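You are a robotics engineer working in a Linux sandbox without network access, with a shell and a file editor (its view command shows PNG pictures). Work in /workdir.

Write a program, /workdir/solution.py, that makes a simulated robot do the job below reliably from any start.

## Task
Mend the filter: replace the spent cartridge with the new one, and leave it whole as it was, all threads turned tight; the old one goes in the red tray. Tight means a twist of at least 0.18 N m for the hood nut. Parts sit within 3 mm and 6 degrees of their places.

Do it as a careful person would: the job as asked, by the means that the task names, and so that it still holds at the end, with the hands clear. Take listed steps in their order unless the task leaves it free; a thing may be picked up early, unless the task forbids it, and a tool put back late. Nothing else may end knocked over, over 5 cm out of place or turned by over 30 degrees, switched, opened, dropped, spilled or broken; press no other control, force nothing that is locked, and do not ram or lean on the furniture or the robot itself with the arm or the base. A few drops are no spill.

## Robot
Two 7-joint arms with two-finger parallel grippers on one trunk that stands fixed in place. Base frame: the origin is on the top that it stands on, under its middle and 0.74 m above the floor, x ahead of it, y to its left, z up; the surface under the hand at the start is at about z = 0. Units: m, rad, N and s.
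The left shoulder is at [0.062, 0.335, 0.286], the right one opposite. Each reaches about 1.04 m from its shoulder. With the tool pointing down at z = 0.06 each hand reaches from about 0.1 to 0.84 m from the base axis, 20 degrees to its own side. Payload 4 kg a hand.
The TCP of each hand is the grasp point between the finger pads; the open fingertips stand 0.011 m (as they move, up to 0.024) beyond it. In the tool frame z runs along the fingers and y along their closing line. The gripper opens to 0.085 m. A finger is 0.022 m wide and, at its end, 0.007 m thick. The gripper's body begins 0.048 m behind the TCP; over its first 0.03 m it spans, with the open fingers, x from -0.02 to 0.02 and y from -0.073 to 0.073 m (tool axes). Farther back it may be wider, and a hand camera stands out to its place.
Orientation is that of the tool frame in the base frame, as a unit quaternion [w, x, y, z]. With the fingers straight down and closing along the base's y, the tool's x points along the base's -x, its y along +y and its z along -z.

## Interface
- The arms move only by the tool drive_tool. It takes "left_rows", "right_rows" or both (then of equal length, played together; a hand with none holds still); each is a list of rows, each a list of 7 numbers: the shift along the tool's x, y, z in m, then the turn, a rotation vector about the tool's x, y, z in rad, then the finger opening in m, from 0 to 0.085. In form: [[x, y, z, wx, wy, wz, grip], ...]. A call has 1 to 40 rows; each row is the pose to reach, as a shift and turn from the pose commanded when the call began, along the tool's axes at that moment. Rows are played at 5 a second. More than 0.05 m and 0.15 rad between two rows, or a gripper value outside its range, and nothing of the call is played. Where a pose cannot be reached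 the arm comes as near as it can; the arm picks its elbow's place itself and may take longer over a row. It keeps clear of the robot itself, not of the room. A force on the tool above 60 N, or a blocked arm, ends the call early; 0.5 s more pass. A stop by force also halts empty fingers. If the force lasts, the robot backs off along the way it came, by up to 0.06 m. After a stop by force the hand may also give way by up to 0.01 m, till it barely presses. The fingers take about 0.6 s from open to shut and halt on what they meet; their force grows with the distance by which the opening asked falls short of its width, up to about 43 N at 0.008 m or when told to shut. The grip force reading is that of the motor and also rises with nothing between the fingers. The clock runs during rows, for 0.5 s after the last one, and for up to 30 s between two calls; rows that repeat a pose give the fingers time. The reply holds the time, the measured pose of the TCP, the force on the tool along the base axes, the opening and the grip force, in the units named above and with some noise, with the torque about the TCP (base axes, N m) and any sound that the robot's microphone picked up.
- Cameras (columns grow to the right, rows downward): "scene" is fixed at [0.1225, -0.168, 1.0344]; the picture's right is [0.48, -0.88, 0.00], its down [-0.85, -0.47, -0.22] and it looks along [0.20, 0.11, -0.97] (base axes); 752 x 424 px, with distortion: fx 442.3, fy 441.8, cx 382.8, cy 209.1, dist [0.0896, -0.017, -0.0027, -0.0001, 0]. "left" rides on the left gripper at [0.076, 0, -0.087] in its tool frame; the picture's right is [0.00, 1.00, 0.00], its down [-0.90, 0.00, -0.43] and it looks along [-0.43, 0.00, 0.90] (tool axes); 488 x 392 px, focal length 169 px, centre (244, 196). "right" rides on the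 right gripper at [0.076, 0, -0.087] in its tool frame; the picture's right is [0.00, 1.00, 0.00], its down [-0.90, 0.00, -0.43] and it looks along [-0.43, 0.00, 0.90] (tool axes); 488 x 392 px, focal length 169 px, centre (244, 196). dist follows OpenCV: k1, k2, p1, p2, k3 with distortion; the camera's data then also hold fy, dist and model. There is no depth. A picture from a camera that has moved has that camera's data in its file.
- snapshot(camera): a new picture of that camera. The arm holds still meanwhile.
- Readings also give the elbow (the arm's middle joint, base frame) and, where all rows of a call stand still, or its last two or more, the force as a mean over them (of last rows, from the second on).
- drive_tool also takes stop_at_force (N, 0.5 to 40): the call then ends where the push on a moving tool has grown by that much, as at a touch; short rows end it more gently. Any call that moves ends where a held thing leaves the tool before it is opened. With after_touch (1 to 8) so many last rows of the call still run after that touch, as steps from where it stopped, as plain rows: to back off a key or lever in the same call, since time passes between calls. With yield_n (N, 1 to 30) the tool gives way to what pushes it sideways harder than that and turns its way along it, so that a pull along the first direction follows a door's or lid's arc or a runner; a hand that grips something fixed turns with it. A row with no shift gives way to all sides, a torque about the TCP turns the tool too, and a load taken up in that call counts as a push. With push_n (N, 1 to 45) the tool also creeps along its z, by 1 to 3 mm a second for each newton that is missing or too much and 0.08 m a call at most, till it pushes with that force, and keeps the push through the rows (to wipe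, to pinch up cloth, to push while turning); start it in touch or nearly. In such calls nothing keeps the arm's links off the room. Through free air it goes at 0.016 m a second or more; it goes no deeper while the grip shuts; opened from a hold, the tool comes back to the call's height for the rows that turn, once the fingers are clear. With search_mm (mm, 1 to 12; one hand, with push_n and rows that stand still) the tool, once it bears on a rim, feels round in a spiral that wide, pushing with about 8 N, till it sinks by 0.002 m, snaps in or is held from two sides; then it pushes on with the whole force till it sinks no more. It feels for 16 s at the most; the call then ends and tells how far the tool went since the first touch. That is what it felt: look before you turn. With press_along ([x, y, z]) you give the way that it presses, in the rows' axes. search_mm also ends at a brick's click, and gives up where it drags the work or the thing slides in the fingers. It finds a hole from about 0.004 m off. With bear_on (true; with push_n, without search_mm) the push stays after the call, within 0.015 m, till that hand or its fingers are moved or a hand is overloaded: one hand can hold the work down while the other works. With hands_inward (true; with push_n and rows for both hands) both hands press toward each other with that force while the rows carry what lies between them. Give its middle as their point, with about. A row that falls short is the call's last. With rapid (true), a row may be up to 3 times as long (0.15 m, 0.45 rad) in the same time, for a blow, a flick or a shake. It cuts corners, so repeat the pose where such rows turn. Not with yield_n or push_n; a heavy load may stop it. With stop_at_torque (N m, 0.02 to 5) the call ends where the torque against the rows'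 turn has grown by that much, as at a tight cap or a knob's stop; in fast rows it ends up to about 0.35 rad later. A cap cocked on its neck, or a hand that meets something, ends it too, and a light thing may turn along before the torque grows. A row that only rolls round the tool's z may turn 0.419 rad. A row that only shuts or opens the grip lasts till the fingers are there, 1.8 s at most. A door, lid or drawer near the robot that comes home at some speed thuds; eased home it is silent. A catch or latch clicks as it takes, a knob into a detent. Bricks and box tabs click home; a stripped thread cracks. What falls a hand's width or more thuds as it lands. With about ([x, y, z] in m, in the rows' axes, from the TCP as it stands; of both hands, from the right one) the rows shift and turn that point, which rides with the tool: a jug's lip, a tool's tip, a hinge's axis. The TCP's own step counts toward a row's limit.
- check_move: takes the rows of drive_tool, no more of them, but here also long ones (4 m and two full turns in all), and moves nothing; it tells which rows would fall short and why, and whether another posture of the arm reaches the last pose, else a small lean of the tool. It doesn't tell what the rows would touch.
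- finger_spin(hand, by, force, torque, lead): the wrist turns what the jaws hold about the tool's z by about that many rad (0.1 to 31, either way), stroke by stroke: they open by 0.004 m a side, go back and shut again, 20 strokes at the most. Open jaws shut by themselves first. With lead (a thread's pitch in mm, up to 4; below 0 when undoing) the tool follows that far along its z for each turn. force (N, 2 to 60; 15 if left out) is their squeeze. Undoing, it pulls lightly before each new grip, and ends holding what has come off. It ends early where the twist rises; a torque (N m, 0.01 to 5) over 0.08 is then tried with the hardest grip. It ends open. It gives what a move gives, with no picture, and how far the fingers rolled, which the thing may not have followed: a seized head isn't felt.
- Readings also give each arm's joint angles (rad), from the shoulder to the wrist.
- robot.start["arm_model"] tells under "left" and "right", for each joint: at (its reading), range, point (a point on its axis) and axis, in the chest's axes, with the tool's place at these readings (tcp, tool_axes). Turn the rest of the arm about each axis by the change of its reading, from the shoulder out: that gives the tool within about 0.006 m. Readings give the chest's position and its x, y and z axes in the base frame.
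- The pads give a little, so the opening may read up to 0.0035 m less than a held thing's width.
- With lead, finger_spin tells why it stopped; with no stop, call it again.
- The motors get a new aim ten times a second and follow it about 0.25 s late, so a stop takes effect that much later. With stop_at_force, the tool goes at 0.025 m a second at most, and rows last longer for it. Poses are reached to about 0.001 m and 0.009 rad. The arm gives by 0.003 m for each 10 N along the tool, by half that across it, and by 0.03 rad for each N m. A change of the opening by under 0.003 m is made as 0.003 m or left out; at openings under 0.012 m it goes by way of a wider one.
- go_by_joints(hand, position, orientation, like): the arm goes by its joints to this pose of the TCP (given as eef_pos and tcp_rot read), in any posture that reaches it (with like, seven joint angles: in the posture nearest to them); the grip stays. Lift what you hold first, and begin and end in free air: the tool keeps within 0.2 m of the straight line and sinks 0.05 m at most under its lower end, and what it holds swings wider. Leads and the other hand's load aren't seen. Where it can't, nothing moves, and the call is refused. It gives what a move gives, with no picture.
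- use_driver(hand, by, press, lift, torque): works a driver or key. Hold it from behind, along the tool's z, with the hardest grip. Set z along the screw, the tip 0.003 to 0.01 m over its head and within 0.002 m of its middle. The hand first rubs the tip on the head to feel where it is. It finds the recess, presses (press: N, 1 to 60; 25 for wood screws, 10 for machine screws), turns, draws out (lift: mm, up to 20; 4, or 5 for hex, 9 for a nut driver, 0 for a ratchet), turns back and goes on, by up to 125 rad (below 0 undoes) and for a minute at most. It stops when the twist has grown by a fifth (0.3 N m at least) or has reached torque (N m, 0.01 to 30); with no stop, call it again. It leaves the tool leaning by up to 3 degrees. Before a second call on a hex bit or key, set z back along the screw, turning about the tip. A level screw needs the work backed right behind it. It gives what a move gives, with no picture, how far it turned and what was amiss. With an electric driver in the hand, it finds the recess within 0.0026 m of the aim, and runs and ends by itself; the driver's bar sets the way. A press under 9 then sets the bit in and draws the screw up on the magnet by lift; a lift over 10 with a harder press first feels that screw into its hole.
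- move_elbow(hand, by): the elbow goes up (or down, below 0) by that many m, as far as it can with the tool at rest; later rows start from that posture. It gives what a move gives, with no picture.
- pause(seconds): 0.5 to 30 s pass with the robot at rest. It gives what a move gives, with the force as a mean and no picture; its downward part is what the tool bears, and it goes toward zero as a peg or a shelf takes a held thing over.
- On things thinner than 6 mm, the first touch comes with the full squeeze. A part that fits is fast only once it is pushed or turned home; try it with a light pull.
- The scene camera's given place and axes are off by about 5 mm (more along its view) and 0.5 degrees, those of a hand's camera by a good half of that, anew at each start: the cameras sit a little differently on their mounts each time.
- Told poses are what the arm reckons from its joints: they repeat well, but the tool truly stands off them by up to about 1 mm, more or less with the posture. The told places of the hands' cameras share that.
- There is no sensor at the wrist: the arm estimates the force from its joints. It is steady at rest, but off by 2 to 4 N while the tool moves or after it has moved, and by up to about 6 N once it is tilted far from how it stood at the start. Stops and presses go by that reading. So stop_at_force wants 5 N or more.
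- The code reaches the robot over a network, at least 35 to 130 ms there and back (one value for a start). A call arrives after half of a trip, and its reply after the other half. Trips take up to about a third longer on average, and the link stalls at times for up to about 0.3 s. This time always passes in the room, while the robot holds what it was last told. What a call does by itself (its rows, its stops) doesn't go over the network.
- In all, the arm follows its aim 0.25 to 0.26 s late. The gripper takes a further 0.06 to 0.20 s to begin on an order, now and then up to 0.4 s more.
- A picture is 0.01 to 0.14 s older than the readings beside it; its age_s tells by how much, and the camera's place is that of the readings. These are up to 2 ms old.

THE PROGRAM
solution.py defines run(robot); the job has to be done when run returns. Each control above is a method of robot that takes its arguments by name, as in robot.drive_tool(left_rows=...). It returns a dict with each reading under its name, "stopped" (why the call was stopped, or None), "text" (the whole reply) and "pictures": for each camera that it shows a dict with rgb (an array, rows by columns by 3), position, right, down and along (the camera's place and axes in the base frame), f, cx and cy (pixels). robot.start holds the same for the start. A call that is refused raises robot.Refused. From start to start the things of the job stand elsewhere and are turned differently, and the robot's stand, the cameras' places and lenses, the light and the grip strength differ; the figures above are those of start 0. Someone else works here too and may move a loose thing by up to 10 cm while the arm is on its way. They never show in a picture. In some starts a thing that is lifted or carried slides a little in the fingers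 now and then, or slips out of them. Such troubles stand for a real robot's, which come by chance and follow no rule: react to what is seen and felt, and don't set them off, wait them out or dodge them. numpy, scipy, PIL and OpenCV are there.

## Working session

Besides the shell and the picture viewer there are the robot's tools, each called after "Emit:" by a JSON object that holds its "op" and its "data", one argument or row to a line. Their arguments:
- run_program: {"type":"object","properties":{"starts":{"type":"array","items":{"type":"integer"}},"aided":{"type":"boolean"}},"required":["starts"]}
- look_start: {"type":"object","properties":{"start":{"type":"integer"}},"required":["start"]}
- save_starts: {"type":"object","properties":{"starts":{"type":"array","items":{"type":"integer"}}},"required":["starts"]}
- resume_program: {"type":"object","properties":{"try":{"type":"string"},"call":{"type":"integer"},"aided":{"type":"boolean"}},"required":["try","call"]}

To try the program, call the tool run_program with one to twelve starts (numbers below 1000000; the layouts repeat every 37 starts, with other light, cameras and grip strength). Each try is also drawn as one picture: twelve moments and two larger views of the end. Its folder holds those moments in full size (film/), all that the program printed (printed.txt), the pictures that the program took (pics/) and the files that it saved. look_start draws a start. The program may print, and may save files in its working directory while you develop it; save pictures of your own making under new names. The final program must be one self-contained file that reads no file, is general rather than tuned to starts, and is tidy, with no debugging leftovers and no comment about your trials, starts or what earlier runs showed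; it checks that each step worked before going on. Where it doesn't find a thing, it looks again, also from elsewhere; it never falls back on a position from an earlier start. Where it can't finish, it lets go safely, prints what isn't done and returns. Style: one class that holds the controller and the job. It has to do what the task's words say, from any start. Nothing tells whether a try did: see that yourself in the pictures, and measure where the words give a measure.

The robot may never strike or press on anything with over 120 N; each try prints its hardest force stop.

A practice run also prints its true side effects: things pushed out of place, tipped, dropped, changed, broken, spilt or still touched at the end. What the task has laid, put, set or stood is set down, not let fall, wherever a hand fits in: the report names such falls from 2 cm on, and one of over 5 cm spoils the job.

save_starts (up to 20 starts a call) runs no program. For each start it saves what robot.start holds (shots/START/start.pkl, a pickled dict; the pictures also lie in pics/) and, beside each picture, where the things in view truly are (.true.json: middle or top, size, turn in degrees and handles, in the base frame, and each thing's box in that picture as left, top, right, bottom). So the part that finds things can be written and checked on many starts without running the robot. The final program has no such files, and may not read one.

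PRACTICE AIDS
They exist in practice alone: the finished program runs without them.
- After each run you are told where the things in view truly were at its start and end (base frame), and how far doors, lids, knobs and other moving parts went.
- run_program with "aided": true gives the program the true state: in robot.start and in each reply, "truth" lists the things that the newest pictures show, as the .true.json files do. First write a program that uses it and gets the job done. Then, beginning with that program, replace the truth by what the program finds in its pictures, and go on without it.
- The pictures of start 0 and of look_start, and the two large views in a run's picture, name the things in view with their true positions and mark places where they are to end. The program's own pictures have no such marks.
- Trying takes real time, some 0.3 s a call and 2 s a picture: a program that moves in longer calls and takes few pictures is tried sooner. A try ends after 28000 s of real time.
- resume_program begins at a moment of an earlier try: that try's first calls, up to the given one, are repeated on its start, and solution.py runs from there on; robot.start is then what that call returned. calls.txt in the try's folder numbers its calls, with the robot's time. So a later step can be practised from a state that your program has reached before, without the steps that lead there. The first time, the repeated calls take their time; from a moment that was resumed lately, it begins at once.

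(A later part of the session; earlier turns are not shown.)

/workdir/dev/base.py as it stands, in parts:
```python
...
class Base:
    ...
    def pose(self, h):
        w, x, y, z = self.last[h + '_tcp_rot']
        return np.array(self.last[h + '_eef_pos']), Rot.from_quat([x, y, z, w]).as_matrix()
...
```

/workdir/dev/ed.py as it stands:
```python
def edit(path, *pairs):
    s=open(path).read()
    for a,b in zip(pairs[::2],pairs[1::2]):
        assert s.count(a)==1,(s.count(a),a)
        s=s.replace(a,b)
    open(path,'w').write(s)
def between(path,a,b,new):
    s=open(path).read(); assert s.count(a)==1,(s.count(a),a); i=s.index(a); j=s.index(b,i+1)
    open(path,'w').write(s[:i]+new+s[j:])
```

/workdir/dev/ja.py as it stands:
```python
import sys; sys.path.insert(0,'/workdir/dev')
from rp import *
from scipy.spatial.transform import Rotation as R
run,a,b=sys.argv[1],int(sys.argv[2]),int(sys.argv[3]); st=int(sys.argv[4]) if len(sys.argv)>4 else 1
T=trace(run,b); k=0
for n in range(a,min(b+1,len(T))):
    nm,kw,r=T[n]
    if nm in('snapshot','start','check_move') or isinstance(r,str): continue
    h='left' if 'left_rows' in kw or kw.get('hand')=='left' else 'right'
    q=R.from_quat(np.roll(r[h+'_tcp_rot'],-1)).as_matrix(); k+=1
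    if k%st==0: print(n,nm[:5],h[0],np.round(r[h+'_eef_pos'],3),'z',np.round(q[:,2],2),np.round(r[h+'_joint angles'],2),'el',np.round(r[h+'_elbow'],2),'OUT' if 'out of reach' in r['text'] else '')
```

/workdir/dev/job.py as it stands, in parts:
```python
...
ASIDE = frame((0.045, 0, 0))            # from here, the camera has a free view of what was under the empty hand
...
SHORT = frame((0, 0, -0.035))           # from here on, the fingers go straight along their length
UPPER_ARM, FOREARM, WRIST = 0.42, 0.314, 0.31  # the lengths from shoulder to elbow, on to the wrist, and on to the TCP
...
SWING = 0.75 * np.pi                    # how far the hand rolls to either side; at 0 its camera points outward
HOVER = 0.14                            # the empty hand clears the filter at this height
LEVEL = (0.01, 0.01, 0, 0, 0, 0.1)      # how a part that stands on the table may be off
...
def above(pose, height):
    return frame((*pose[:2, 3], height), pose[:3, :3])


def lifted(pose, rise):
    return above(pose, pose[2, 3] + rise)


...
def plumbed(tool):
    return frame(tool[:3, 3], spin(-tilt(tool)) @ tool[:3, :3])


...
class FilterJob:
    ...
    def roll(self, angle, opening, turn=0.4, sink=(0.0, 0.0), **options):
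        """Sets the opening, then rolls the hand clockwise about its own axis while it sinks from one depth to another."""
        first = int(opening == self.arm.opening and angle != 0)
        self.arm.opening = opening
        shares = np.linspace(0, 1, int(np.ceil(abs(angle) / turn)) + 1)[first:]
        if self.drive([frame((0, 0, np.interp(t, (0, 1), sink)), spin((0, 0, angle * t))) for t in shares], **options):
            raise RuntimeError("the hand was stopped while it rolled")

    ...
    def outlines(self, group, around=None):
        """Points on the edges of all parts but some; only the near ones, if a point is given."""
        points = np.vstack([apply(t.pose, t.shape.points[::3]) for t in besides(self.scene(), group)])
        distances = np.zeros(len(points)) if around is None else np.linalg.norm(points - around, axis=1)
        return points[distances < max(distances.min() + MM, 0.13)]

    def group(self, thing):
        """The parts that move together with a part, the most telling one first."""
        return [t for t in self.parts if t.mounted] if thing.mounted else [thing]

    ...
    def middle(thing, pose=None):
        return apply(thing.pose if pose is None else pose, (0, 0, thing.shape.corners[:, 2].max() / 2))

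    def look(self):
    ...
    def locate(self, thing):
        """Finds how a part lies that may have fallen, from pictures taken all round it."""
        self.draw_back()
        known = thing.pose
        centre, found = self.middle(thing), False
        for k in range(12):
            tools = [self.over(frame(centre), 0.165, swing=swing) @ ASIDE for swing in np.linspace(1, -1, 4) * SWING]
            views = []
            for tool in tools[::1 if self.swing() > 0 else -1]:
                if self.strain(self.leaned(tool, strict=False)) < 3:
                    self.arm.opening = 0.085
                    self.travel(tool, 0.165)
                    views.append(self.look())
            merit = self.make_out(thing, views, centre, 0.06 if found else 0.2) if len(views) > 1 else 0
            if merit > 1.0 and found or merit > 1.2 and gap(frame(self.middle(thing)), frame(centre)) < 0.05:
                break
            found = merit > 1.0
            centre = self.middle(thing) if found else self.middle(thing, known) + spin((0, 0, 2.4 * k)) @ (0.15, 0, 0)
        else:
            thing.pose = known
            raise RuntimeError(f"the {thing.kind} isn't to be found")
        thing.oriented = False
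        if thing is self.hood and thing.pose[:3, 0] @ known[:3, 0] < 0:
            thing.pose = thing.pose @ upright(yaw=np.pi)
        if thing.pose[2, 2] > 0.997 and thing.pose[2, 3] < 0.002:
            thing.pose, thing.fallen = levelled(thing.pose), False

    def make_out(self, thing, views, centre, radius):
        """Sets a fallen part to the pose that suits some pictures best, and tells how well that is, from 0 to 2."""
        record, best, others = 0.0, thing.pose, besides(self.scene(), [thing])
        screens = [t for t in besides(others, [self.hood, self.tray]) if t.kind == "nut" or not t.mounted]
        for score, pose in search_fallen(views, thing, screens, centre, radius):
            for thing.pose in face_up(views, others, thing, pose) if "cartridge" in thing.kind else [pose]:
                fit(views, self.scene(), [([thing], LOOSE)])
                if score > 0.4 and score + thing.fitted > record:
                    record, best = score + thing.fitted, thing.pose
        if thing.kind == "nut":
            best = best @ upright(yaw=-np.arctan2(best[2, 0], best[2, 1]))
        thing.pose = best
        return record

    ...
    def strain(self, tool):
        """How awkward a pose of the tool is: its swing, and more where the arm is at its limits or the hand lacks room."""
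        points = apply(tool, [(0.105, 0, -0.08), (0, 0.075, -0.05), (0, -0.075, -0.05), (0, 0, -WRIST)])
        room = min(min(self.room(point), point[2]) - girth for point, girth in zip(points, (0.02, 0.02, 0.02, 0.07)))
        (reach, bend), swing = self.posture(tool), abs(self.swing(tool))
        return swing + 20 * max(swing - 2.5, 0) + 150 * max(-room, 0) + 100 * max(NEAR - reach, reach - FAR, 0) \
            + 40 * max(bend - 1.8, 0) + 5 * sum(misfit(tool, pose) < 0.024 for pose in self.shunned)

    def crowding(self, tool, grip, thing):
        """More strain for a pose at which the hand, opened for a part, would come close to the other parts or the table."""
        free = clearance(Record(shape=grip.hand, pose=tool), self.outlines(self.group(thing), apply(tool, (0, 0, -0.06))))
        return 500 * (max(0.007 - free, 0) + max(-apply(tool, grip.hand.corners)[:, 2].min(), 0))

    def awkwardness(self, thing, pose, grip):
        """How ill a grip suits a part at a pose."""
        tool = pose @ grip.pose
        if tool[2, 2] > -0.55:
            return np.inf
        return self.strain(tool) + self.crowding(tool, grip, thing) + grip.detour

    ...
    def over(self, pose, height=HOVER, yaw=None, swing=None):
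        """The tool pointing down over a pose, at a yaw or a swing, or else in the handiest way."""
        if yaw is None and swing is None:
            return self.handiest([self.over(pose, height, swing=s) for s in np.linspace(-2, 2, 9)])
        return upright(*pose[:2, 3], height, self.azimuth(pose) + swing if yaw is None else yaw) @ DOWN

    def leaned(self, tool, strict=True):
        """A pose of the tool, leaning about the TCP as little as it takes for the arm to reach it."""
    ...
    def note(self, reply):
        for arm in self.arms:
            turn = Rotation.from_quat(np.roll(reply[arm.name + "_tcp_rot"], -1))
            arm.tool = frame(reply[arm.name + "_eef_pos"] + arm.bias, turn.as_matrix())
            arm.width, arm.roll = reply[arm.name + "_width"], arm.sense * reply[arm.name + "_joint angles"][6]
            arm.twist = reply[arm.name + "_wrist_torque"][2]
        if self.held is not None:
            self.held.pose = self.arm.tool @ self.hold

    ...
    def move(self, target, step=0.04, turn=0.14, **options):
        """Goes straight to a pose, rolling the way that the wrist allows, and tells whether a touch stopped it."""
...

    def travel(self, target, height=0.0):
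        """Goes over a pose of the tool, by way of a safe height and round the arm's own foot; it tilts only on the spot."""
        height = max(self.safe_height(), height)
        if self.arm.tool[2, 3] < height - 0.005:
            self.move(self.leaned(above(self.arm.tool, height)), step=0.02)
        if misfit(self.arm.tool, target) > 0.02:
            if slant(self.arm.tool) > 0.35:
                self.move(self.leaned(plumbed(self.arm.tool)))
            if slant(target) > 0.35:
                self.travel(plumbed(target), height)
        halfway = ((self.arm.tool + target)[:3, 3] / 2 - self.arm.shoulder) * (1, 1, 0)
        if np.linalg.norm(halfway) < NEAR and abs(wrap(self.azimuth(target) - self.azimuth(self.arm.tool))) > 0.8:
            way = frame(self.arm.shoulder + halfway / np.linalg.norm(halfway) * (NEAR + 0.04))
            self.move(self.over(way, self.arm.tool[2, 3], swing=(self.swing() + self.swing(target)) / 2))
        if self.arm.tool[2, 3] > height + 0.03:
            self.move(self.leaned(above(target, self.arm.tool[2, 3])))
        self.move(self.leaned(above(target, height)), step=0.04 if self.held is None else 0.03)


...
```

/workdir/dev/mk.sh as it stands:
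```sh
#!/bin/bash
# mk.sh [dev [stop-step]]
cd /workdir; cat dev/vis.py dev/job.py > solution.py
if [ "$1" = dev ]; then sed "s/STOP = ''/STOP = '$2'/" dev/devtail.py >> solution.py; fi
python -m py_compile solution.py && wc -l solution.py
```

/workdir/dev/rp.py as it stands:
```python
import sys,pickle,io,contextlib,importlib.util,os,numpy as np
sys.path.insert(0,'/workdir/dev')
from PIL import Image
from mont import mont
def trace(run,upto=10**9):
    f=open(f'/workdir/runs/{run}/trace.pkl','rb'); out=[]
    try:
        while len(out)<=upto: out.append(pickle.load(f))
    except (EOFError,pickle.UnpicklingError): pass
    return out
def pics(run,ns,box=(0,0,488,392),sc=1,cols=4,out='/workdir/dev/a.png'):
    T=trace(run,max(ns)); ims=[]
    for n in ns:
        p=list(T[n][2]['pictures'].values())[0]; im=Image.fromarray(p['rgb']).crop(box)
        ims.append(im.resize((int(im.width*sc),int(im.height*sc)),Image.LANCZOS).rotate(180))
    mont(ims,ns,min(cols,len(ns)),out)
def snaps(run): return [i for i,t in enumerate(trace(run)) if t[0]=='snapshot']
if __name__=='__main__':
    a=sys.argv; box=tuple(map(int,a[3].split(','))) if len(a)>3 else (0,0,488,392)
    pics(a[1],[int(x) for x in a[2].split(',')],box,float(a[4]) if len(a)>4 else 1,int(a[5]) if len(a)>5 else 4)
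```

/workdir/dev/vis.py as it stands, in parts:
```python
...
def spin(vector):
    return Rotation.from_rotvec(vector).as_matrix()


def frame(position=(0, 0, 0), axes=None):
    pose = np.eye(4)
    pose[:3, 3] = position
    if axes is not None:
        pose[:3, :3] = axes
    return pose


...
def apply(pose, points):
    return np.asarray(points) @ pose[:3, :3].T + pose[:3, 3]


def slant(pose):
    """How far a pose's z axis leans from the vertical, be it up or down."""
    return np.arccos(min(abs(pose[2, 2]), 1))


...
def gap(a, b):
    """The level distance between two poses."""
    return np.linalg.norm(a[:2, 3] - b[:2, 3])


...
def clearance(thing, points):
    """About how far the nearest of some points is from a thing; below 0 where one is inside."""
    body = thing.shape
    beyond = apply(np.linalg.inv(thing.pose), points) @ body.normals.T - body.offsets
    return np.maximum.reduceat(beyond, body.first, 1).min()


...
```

```bash
cd /workdir && python dev/ja.py 024_start24 369 384; python dev/ja.py 024_start35 330 345; python dev/hit.py 024_start24:116 024_start24:134 024_start29:94 024_start29:112 024_start29:129 024_start29:446 024_start35:98 024_start35:116 024_start4:277 024_start4:293 024_start5:384 | cut -c1-130
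```

```text
369 drive l [ 0.314 -0.083  0.162] z [ 0.53 -0.47 -0.7 ] [ 1.31  0.4   0.09  2.37 -0.78 -0.47  0.33] el [0.11 0.17 0.67] 
370 drive l [ 0.314 -0.082  0.162] z [ 0.  0. -1.] [ 1.63  0.74  1.05  1.62 -0.67  1.19  0.29] el [0.05 0.04 0.59] 
371 drive l [ 0.437 -0.119  0.162] z [-0.  0. -1.] [ 1.29  0.91  0.94  1.2  -0.71  1.36  0.4 ] el [0.16 0.01 0.54] 
372 drive l [ 0.438 -0.118  0.162] z [ 0.49 -0.52 -0.7 ] [ 1.5   0.65  0.85  2.12 -2.27  0.46  2.02] el [0.08 0.07 0.62] 
373 drive l [ 0.437 -0.119  0.162] z [ 0.49 -0.52 -0.7 ] [ 1.5   0.65  0.85  2.12 -2.27  0.46  2.01] el [0.08 0.07 0.62] 
374 drive l [ 0.437 -0.118  0.162] z [ 0.49 -0.52 -0.7 ] [ 1.5   0.65  0.85  2.12 -2.27  0.46  2.01] el [0.08 0.07 0.62] 
375 drive l [ 0.436 -0.119  0.162] z [ 0.  0. -1.] [ 0.53  0.9  -0.78  1.16 -2.53 -1.31  2.71] el [0.35 0.17 0.55] 
376 drive l [ 0.452 -0.084  0.165] z [ 0. -0. -1.] [ 0.56  0.79 -0.52  1.24 -2.76 -1.2   0.58] el [0.32 0.18 0.58] 
378 drive l [ 0.493 -0.134  0.164] z [ 0.  0. -1.] [ 0.54  1.02 -0.83  0.89 -2.45 -1.45  2.07] el [0.37 0.15 0.51] 
380 drive l [ 0.453 -0.166  0.164] z [-0. -0. -1.] [ 0.54  1.39 -1.83  0.9  -1.56 -1.89  3.06] el [0.42 0.13 0.37] OUT
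381 drive l [ 0.453 -0.166  0.165] z [-0. -0. -1.] [ 0.54  1.38 -1.83  0.9  -1.56 -1.89  3.06] el [0.42 0.13 0.37] OUT
382 drive l [ 0.453 -0.166  0.165] z [-0. -0. -1.] [ 0.54  1.38 -1.83  0.9  -1.56 -1.89  3.06] el [0.42 0.13 0.37] OUT
383 drive l [ 0.453 -0.166  0.165] z [-0. -0. -1.] [ 0.54  1.38 -1.83  0.9  -1.56 -1.89  3.06] el [0.42 0.13 0.37] OUT
384 drive l [ 0.453 -0.166  0.165] z [-0. -0. -1.] [ 0.54  1.38 -1.83  0.9  -1.56 -1.89  3.06] el [0.42 0.13 0.37] 
330 drive r [ 0.283 -0.11   0.151] z [ 0. -0. -1.] [-0.13  1.07 -1.75  2.14 -2.09 -1.45  0.39] el [ 0.42 -0.39  0.5 ] 
331 drive r [ 0.283 -0.11   0.152] z [ 0.37 -0.64 -0.67] [ 0.71  0.94 -1.    1.87 -2.22 -1.78  0.23] el [ 0.32 -0.12  0.54] 
332 drive r [ 0.283 -0.11   0.152] z [ 0.37 -0.64 -0.67] [ 0.71  0.94 -1.    1.87 -2.22 -1.78  0.23] el [ 0.32 -0.12  0.54] 
333 drive r [ 0.283 -0.11   0.151] z [ 0.37 -0.64 -0.67] [ 0.71  0.94 -1.    1.87 -2.22 -1.78  0.23] el [ 0.32 -0.12  0.54] 
334 drive r [ 0.283 -0.11   0.165] z [ 0.37 -0.64 -0.67] [ 0.72  0.89 -0.97  1.86 -2.25 -1.77  0.27] el [ 0.31 -0.12  0.56] 
335 drive r [ 0.283 -0.11   0.165] z [ 0.   -0.01 -1.  ] [-0.18  0.76 -1.52  2.11 -2.29 -1.17  0.66] el [ 0.34 -0.39  0.6 ] 
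336 drive r [ 0.302 -0.178  0.165] z [ 0. -0. -1.] [-0.46  0.56 -1.42  2.19 -2.46 -0.98  0.12] el [ 0.25 -0.43  0.65] 
338 drive r [ 0.351 -0.137  0.164] z [-0. -0. -1.] [-0.3   0.97 -1.63  2.01 -2.15 -1.38  1.38] el [ 0.38 -0.44  0.53] 
340 drive r [ 0.31  -0.088  0.164] z [-0.  0. -1.] [-0.06  1.21 -1.86  2.01 -2.02 -1.66  2.59] el [ 0.45 -0.37  0.44] 
342 drive r [ 0.284 -0.109  0.164] z [ 0.  0. -1.] [ 0.1   1.49 -2.2   2.12 -2.   -2.05  3.06] el [ 0.48 -0.3   0.32] OUT
343 drive r [ 0.283 -0.109  0.164] z [ 0.  0. -1.] [ 0.1   1.49 -2.2   2.12 -2.   -2.05  3.06] el [ 0.48 -0.3   0.32] OUT
344 drive r [ 0.282 -0.109  0.164] z [ 0.  0. -1.] [ 0.1   1.49 -2.2   2.12 -2.   -2.05  3.06] el [ 0.48 -0.3   0.32] OUT
345 drive r [ 0.281 -0.11   0.164] z [ 0.  0. -1.] [ 0.1   1.49 -2.2   2.13 -2.01 -2.05  3.07] el [ 0.48 -0.3   0.33] OUT
024_start24:116 z [-0.66 -0.12 -0.74] x [ 0.73  0.12 -0.67] low 59 at [ 12.   -48.6   17.24] j [ 0.22  1.02 -0.51  1.4  -0.07  1.3
     filter tub 0 16 [ 36. -31. -13.]
     fan hood 0 1 [ 21.  51. -26.]
     hood nut 0 -5 [ 15. -40. -30.]
     hood nut 0 6 [ 26.  78. -39.]
024_start24:134 z [-0.67 -0.12 -0.73] x [-0.72 -0.13  0.68] low 61 at [-12.    48.6   17.24] j [-0.05  1.36 -1.26  1.38  0.55  1.4
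     filter tub 0 16 [-36.  31. -13.]
     fan hood 0 1 [-16. -41. -21.]
     hood nut 0 -4 [-16.  40. -30.]
     hood nut 0 5 [-25. -77. -38.]
024_start29:94 z [-0.4   0.56 -0.72] x [ 0.87 -0.   -0.49] low -7 at [12.   33.15 23.74] j [ 0.44  1.01  0.37  1.58  0.23  1.16 -0
     filter tub 0 7 [ 44. -25. -59.]
     new cartridge 0 -2 [-10.  30.  10.]
     fan hood 0 10 [ 31. -70. -46.]
     hood nut 81 18 [-10.  -1.  37.]
     hood nut 0 -5 [ 24. -28. -78.]
024_start29:112 z [ 0.16 -0.07 -0.99] x [ 0.9  -0.4   0.17] low 55 at [-12.    32.75  23.84] j [-0.29  0.46  0.03  2.18 -0.34  0.3
     new cartridge 0 -1 [-11.  29.  23.]
024_start29:129 z [-0.53  0.23 -0.81] x [ 0.75 -0.31 -0.58] low 39 at [12.   33.15 23.74] j [0.13 0.95 0.23 1.38 0.08 1.39 0.42] e
     filter tub 0 17 [ 37.  -4. -27.]
     new cartridge 0 10 [-22.  41.  27.]
     fan hood 0 -3 [ 16. -53. -36.]
     hood nut 0 -1 [ 18. -15. -46.]
024_start29:446 z [-0.68  0.14 -0.72] x [ 0.71 -0.14 -0.69] low 38 at [100.  25. -66.] j [-0.29  1.24 -0.58  0.96  0.6   1.85 -0.0
     filter tub 0 -2 [ 10.  43. -19.]
     hood nut 81 24 [ 31. -73.  37.]
     spent cartridge 0 1 [ 13. -41. -19.]
024_start35:98 z [-0.05  0.15 -0.99] x [ 0.32 -0.93 -0.16] low 17 at [12.   32.75 23.84] j [ 1.17  0.7   0.31  1.89 -0.22  0.74  0
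     filter tub 0 5 [-17.  38.  28.]
     fan hood 0 -3 [-12.  49. -24.]
     hood nut 81 19 [13.  0. 30.]
     hood nut 0 29 [ -1.  89. -49.]
     red tray None -6 [  1. -27.  18.]
024_start35:116 z [-0.13 -0.68 -0.73] x [ 0.6  -0.64  0.49] low -2 at [-12.   -32.75  23.84] j [ 0.11  0.83 -0.21  2.38 -1.72  0.6
     filter tub 0 2 [-14.  34.   1.]
     fan hood 0 -5 [-10.  43. -20.]
     hood nut 81 19 [ 9.  1. 43.]
     red tray None -5 [  7. -28.   3.]
024_start4:277 z [-0.09  0.16 -0.98] x [ 0.46 -0.87 -0.18] low 78 at [ 12.   -33.2   23.73] j [ 1.02  0.91  0.46  1.18 -0.3   1.29
     filter tub 0 28 [39. 38. 52.]
     fan hood 0 -5 [ 5. 28. 17.]
024_start4:293 z [ 0.36 -0.37 -0.86] x [ 0.6  -0.61  0.52] low 71 at [-12.   -32.8   23.83] j [ 0.5   0.54 -0.31  2.23 -0.68 -0.19
     filter tub 0 19 [-31.  42.  42.]
     fan hood 0 -4 [ 4. 29. 18.]
     hood nut 0 5 [-17.  38.  -4.]
024_start5:384 z [ 0.68 -0.16 -0.71] x [ 0.7  -0.16  0.7 ] low 50 at [-12.   -48.6   17.24] j [ 1.77  1.02  0.84  1.75  0.02  0.19
     filter tub 0 27 [-67. -15. -59.]
     new cartridge 0 9 [ 1. 26. 23.]
     fan hood 0 10 [-30. -80. -51.]
     hood nut 0 3 [-43. -11. -73.]
```

```bash
cd /workdir && cat > solution.py <<'EOF'
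import numpy as np
from scipy.spatial.transform import Rotation as R
def wrap(a): return (a + np.pi) % (2 * np.pi) - np.pi
def run(robot):
    r = robot.start
    h = min(('left', 'right'), key=lambda h: r[h + '_joint angles'][5])
    def show(tag, r): print(tag, r['time'], r[h + '_eef_pos'], r[h + '_tcp_rot'], r[h + '_joint angles'], r[h + '_elbow'], r['stopped'], [l for l in r['text'].split('\n') if not l.startswith(('left_', 'right_', 'chest', 'time'))])
    show('start', r)
    for rise in (0.06, 0.08, 0.08):
        r = robot.drive_tool(**{h + '_rows': [[0, 0, -rise * t, 0, 0, 0, 0.085] for t in (.5, 1, 1)]}); show('up', r)
        j = np.array(r[h + '_joint angles'])
        for like in ([*j[:4], wrap(j[4] + np.pi), -j[5], wrap(j[6] + np.pi)], [*j[:4], 0, 1, 0]):
            try:
                r = robot.go_by_joints(hand=h, position=list(map(float, r[h + '_eef_pos'])), orientation=list(map(float, r[h + '_tcp_rot'])), like=list(map(float, like))); show('gbj', r)
                if r[h + '_joint angles'][5] > 0: return
            except robot.Refused as e: print('refused', e)
EOF
```

```text
(no output)
```

Emit:
{"op": "resume_program", "data": {
  "try": "024_start24",
  "call": 376
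}}

```text
start 24: the program ran to its end; ended at 832 s after 2 calls; force stops 0; side effects: none; picture: runs/025_start24/film.png
truly, at the start (base frame, m): filter tub middle [0.403, 0.01, 0.033], turned -72.0 degrees; new cartridge middle [0.39, -0.125, 0.028], turned -51.0 degrees; fan hood middle [0.403, 0.01, 0.066], turned -72.0 degrees; hood nut middle [0.385, 0.065, 0.072], turned -72.0 degrees; hood nut middle [0.421, -0.045, 0.072], turned -72.0 degrees; red tray top [0.213, -0.096, 0.004], turned -22.0 degrees; fume filter leaflet middle [0.605, 0.009, 0.133], turned -93.0 degrees; scrap tray middle [0.213, -0.096, 0.013], turned -22.0 degrees; extruder cover middle [0.39, -0.395, 0.007], turned -84.0 degrees; tension lever middle [0.27, -0.429, 0.007], turned -80.0 degrees
truly, at the end (base frame, m): filter tub middle [0.396, 0.0, 0.033], turned -59.0 degrees; new cartridge middle [0.349, 0.151, 0.028], turned -30.0 degrees; fan hood middle [0.396, 0.0, 0.066], turned -59.0 degrees; hood nut middle [0.366, 0.049, 0.072], turned -59.0 degrees; hood nut middle [0.432, -0.079, 0.011], turned 142.0 degrees; red tray top [0.212, -0.097, 0.004], turned -22.0 degrees; fume filter leaflet middle [0.615, 0.009, 0.133], turned -91.0 degrees; scrap tray middle [0.212, -0.097, 0.013], turned -22.0 degrees; pivot bush middle [0.28, -0.52, 0.008], turned -90.0 degrees; tension lever middle [0.27, -0.429, 0.007], turned -80.0 degrees; extruder body middle [0.38, -0.495, 0.011], turned -98.0 degrees; extruder cover middle [0.39, -0.395, 0.007], turned -84.0 degrees; idler bearing middle [0.28, -0.74, 0.004], turned -90.0 degrees; feed knob middle [0.355, -0.73, 0.007], turned 90.0 degrees; drive gear middle [0.28, -0.8, 0.007], turned 90.0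 degrees; cap screw middle [0.395, -0.8, 0.022], turned 90.0 degrees
start 816.3 [0.4517, -0.084, 0.1647] [0.002, 0.736, 0.677, -0.001] [0.555, 0.791, -0.515, 1.237, -2.758, -1.204, 0.578] [0.3159, 0.179, 0.584] None ["left joints allow a turn about the tool's z of: [2.793, -3.84]"]
up 817.5 [0.4514, -0.0836, 0.2252] [0.003, 0.736, 0.677, 0.0] [0.552, 0.742, -0.546, 1.133, -2.773, -1.356, 0.602] [0.3029, 0.1879, 0.5981] None ["left joints allow a turn about the tool's z of: [2.793, -3.84]"]
gbj 831.8 [0.4514, -0.0837, 0.2253] [0.004, 0.736, 0.677, -0.002] [0.564, 0.731, -0.508, 1.136, 0.337, 1.344, -2.52] [0.2991, 0.1861, 0.6011] None []
```

```bash
cd /workdir && cp dev/job.py dev/job_v4.py && cp dev/vis.py dev/vis_v4.py && cat dev/plan.py | head -60 && time python dev/plan.py | tail -15
```

```text
"""plays the righting of fallen parts without physics: plan.py first last"""
import sys,json,time,pickle; sys.path.insert(0,'/workdir/dev')
import numpy as np
from ov import posed
exec(open('/workdir/dev/vis.py').read()+open('/workdir/dev/job.py').read())
np.set_printoptions(precision=2,suppress=True)
class P(FilterJob):
    def stow(s,*a): pass
    def calibrate(s): pass
    def set_down(s,ground):
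        t=s.laying(ground); s.log.append('lay[%.1f+%.1f]'%(s.strain(t),s.crowding(t,s.grip,s.held))+('%s sl%.0f room%s'%(np.array(s.posture(t)),np.degrees(slant(t)),np.array([min(s.room(p),p[2]) for p in apply(t,[(0.105,0,-0.08),(0,0.075,-0.05),(0,-0.075,-0.05),(0,0,-WRIST)])])) if s.strain(t)>3 else '')); s.worst=max(s.worst,s.strain(t)+s.crowding(t,s.grip,s.held))
        th=s.held; th.pose=t@s.hold; s.held=None; th.fallen=s.grip.lean>=90
        if th.kind=='nut' and th.fallen: th.pose=lie(th,np.arctan2(th.pose[1,2],th.pose[0,2])+np.pi/2,np.radians(81),0,s.middle(th))
def lie(th,yaw,tip,roll,at):
    p=frame(axes=spin((0,0,yaw))@spin((tip,0,0))@spin((0,0,roll))); p[:2,3]=at[:2]-FilterJob.middle(th,p)[:2]; p[2,3]=-lowest(th,p); return p
for k in range(int(sys.argv[1]),int(sys.argv[2])+1):
    st=pickle.load(open(f'/workdir/shots/{k}/start.pkl','rb')); T=json.load(open(f'/workdir/shots/{k}/pics/000_scene.true.json'))['things']
    for c in('left','right'): T+=json.load(open(f'/workdir/shots/{k}/pics/000_{c}.true.json'))['things']
    by={t['name']:t for t in T}; j=P(Record(start=st)); pics=st['pictures']
    if not all(n in by for n in('filter tub','red tray','new cartridge')): continue
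    j.surveyed=[make_view(pics['scene'])]+[make_view(pics[a.name],screens=[gripper(a.tool,a.width)]) for a in j.arms]
    j.spot(j.leaflet,j.surveyed,.8); j.tub.pose=posed(by['filter tub']); j.new.pose=posed(by['new cartridge'])
    t=by['red tray']; j.tray.pose=upright(*t.get('centre',t.get('top'))[:2],0,np.radians(t['yaw']))
    rng=np.random.default_rng(k); new0=j.new.pose
    for th in (j.nuts[0],j.hood,j.new):
        for t in (j.hood,*j.nuts,j.spent): t.pose=j.tub.pose@t.seat; t.mounted=True
        j.new.pose=new0; j.arm=None; j.choose_arm(j.tub,j.tray,j.new); th.mounted=False; j.log=[]; j.worst=0; t0=time.time()
        while True:
            at=j.tub.pose[:3,3]+np.r_[rng.uniform(-.18,.18,2),0]; tip=np.pi if rng.random()<.25 else np.radians(81) if th.kind=='nut' else np.pi/2
            th.pose=lie(th,rng.uniform(0,TURN),tip,0 if th.kind!='new cartridge' else rng.choice([0,1,3])*np.pi/2,at)
            if j.room(at)>.03 and min(clearance(o,apply(th.pose,th.shape.points)) for o in besides(j.scene(),[th]))>.002 and gap(th.pose,j.tray.pose)>.09: break
        th.fallen=True
        try:
          for c in range(5):
            j.choose_arm(th,th); g=min(GRIPS[th.kind],key=lambda g:j.awkwardness(th,th.pose,g)); j.grip=g; tool=j.leaned(th.pose@g.pose)
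            j.log.append('%s%d[%.1f+%.1f]'%(j.arm.name[0],g.lean,j.strain(tool),j.crowding(tool,g,th))); j.worst=max(j.worst,j.strain(tool)+j.crowding(tool,g,th)); j.arm.tool=tool; j.take(th); j.park()
            if not th.fallen: break
        except RuntimeError as e: j.log.append(str(e))
        print(k,th.kind[:4],'BAD' if th.fallen or j.worst>4.5 else 'ok ',at[:2],*j.log,'%.0fs'%(time.time()-t0),flush=True)Traceback (most recent call last):
  File "/workdir/dev/plan.py", line 16, in <module>
    for k in range(int(sys.argv[1]),int(sys.argv[2])+1):
                       ~~~~~~~~^^^
IndexError: list index out of range

real	0m1.272s
user	0m0.631s
sys	0m0.173s
```

```bash
cd /workdir && python - <<'EOF'
import sys; sys.path.insert(0,'dev')
from ed import *
J='dev/job.py'
between(J,'''        known = thing.pose
        centre, found = self.middle(thing), False''','''        thing.oriented = False
        if thing is self.hood and''','''        known, centre, hint = thing.pose, self.middle(thing), None
        for k in range(12):
            views = self.look_round(centre)
            merit = self.make_out(thing, views, centre, 0.06 if hint else 0.2) if len(views) > 1 else 0
            if hint and (merit > 1.0 or hint.merit > 1.25):
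                thing.pose = thing.pose if merit > hint.merit - 0.25 else hint.pose
                break
            if merit > 1.2 and gap(frame(self.middle(thing)), frame(centre)) < 0.05:
                break
            hint = Record(merit=merit, pose=thing.pose) if merit > 1.0 else None
            centre = self.middle(thing) if hint else self.middle(thing, known) + spin((0, 0, 2.4 * k)) @ (0.15, 0, 0)
        else:
            thing.pose = known
            raise RuntimeError(f"the {thing.kind} isn't to be found")
''')
edit(J,'''    def make_out(self, thing, views, centre, radius):''','''    def look_round(self, centre):
        """Pictures of a place from those of its sides that the hand can get to."""
        views = []
        for swing in np.linspace(1, -1, 4) * np.copysign(SWING, self.swing()):
            tool = self.over(frame(centre), 0.165, swing=swing) @ ASIDE
            if self.strain(self.leaned(tool, strict=False)) < 3:
                self.arm.opening = 0.085
                self.travel(tool, 0.165)
                views.append(self.look())
        return views

    def make_out(self, thing, views, centre, radius):''',
'''                if score > 0.4 and score + thing.fitted > record:''','''                if score > 0.4 and score + thing.fitted > record and self.room(self.middle(thing)) > -0.02:''',
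'''        points = apply(tool, [(0.105, 0, -0.08), (0, 0.075, -0.05), (0, -0.075, -0.05), (0, 0, -WRIST)])
        room = min(min(self.room(point), point[2]) - girth for point, girth in zip(points, (0.02, 0.02, 0.02, 0.07)))''',
'''        room = min(min(self.room(point), point[2]) - girth for point, girth in zip(apply(tool, BULK[:, :3]), BULK[:, 3]))''',
'''HOVER = 0.14 ''','''BULK = np.array([(0.105, 0, -0.08, 0.02), (0, 0.075, -0.05, 0.02), (0, -0.075, -0.05, 0.02),  # balls round the hand's corners
                 (0, 0, -0.15, 0.06), (0, 0, -WRIST, 0.08)])                                  # and round its wrist
HOVER = 0.14 ''',
'''        """More strain for a pose at which the hand, opened for a part, would come close to the other parts or the table."""
        free = clearance(Record(shape=grip.hand, pose=tool), self.outlines(self.group(thing), apply(tool, (0, 0, -0.06))))
        return 500 * (max(0.007 - free, 0) + max(-apply(tool, grip.hand.corners)[:, 2].min(), 0))
''','''        """More strain where the hand, opened for a part, comes close to other parts or the table on its way to a pose."""
        points = self.outlines(self.group(thing), apply(tool, (0, 0, -0.06)))
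        way = [tool, tool @ SHORT, lifted(tool @ SHORT, 0.025)] if slant(tool) > 0.2 else [tool]
        free = min(clearance(Record(shape=grip.hand, pose=pose), points) for pose in way)
        return 400 * max(0.007 - free, 0) + 2000 * max(0.001 - free, -apply(tool, grip.hand.corners)[:, 2].min(), 0)
''',
'''self.strain(tool) + self.crowding(tool, grip, thing) + grip.detour''','''self.strain(tool) + self.crowding(self.leaned(tool, strict=False), grip, thing) + grip.detour''',
'''            arm.width, arm.roll = reply[arm.name + "_width"], arm.sense * reply[arm.name + "_joint angles"][6]
            arm.twist = reply[arm.name + "_wrist_torque"][2]
''','''            arm.width, arm.joints = reply[arm.name + "_width"], reply[arm.name + "_joint angles"]
            arm.roll, arm.twist = arm.sense * arm.joints[6], reply[arm.name + "_wrist_torque"][2]
''',
'''                self.move(self.leaned(plumbed(self.arm.tool)))
            if slant(target)''','''                self.move(self.leaned(plumbed(self.arm.tool)))
            if self.arm.joints[5] < -0.3:
                self.unwind()
            if slant(target)''',
'''    def travel(self, target, height=0.0):''','''    def unwind(self):
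        """Bends the wrist the usual way again, high in the air; once tilting has turned it over, it can't roll freely."""
        arm = self.arm
        self.move(self.leaned(above(arm.tool, 0.32)))
        tool = self.leaned(self.over(arm.tool, 0.32, swing=0))
        self.note(self.robot.go_by_joints(hand=arm.name, position=(tool[:3, 3] - arm.bias).tolist(),
                                          orientation=np.roll(Rotation.from_matrix(tool[:3, :3]).as_quat(), 1).tolist(),
                                          like=[*map(float, arm.joints[:4]), 0.0, 1.3, 0.0]))
        arm.goal = arm.tool

    def travel(self, target, height=0.0):''')
EOF
python dev/undef.py; (python dev/plan.py 0 36 > dev/o0.txt 2>&1 &) ; dev/mk.sh dev
```

```text
undefined set()
undefined attr set()
unused {'run'} set()
long [7, 14]
1565 solution.py
```

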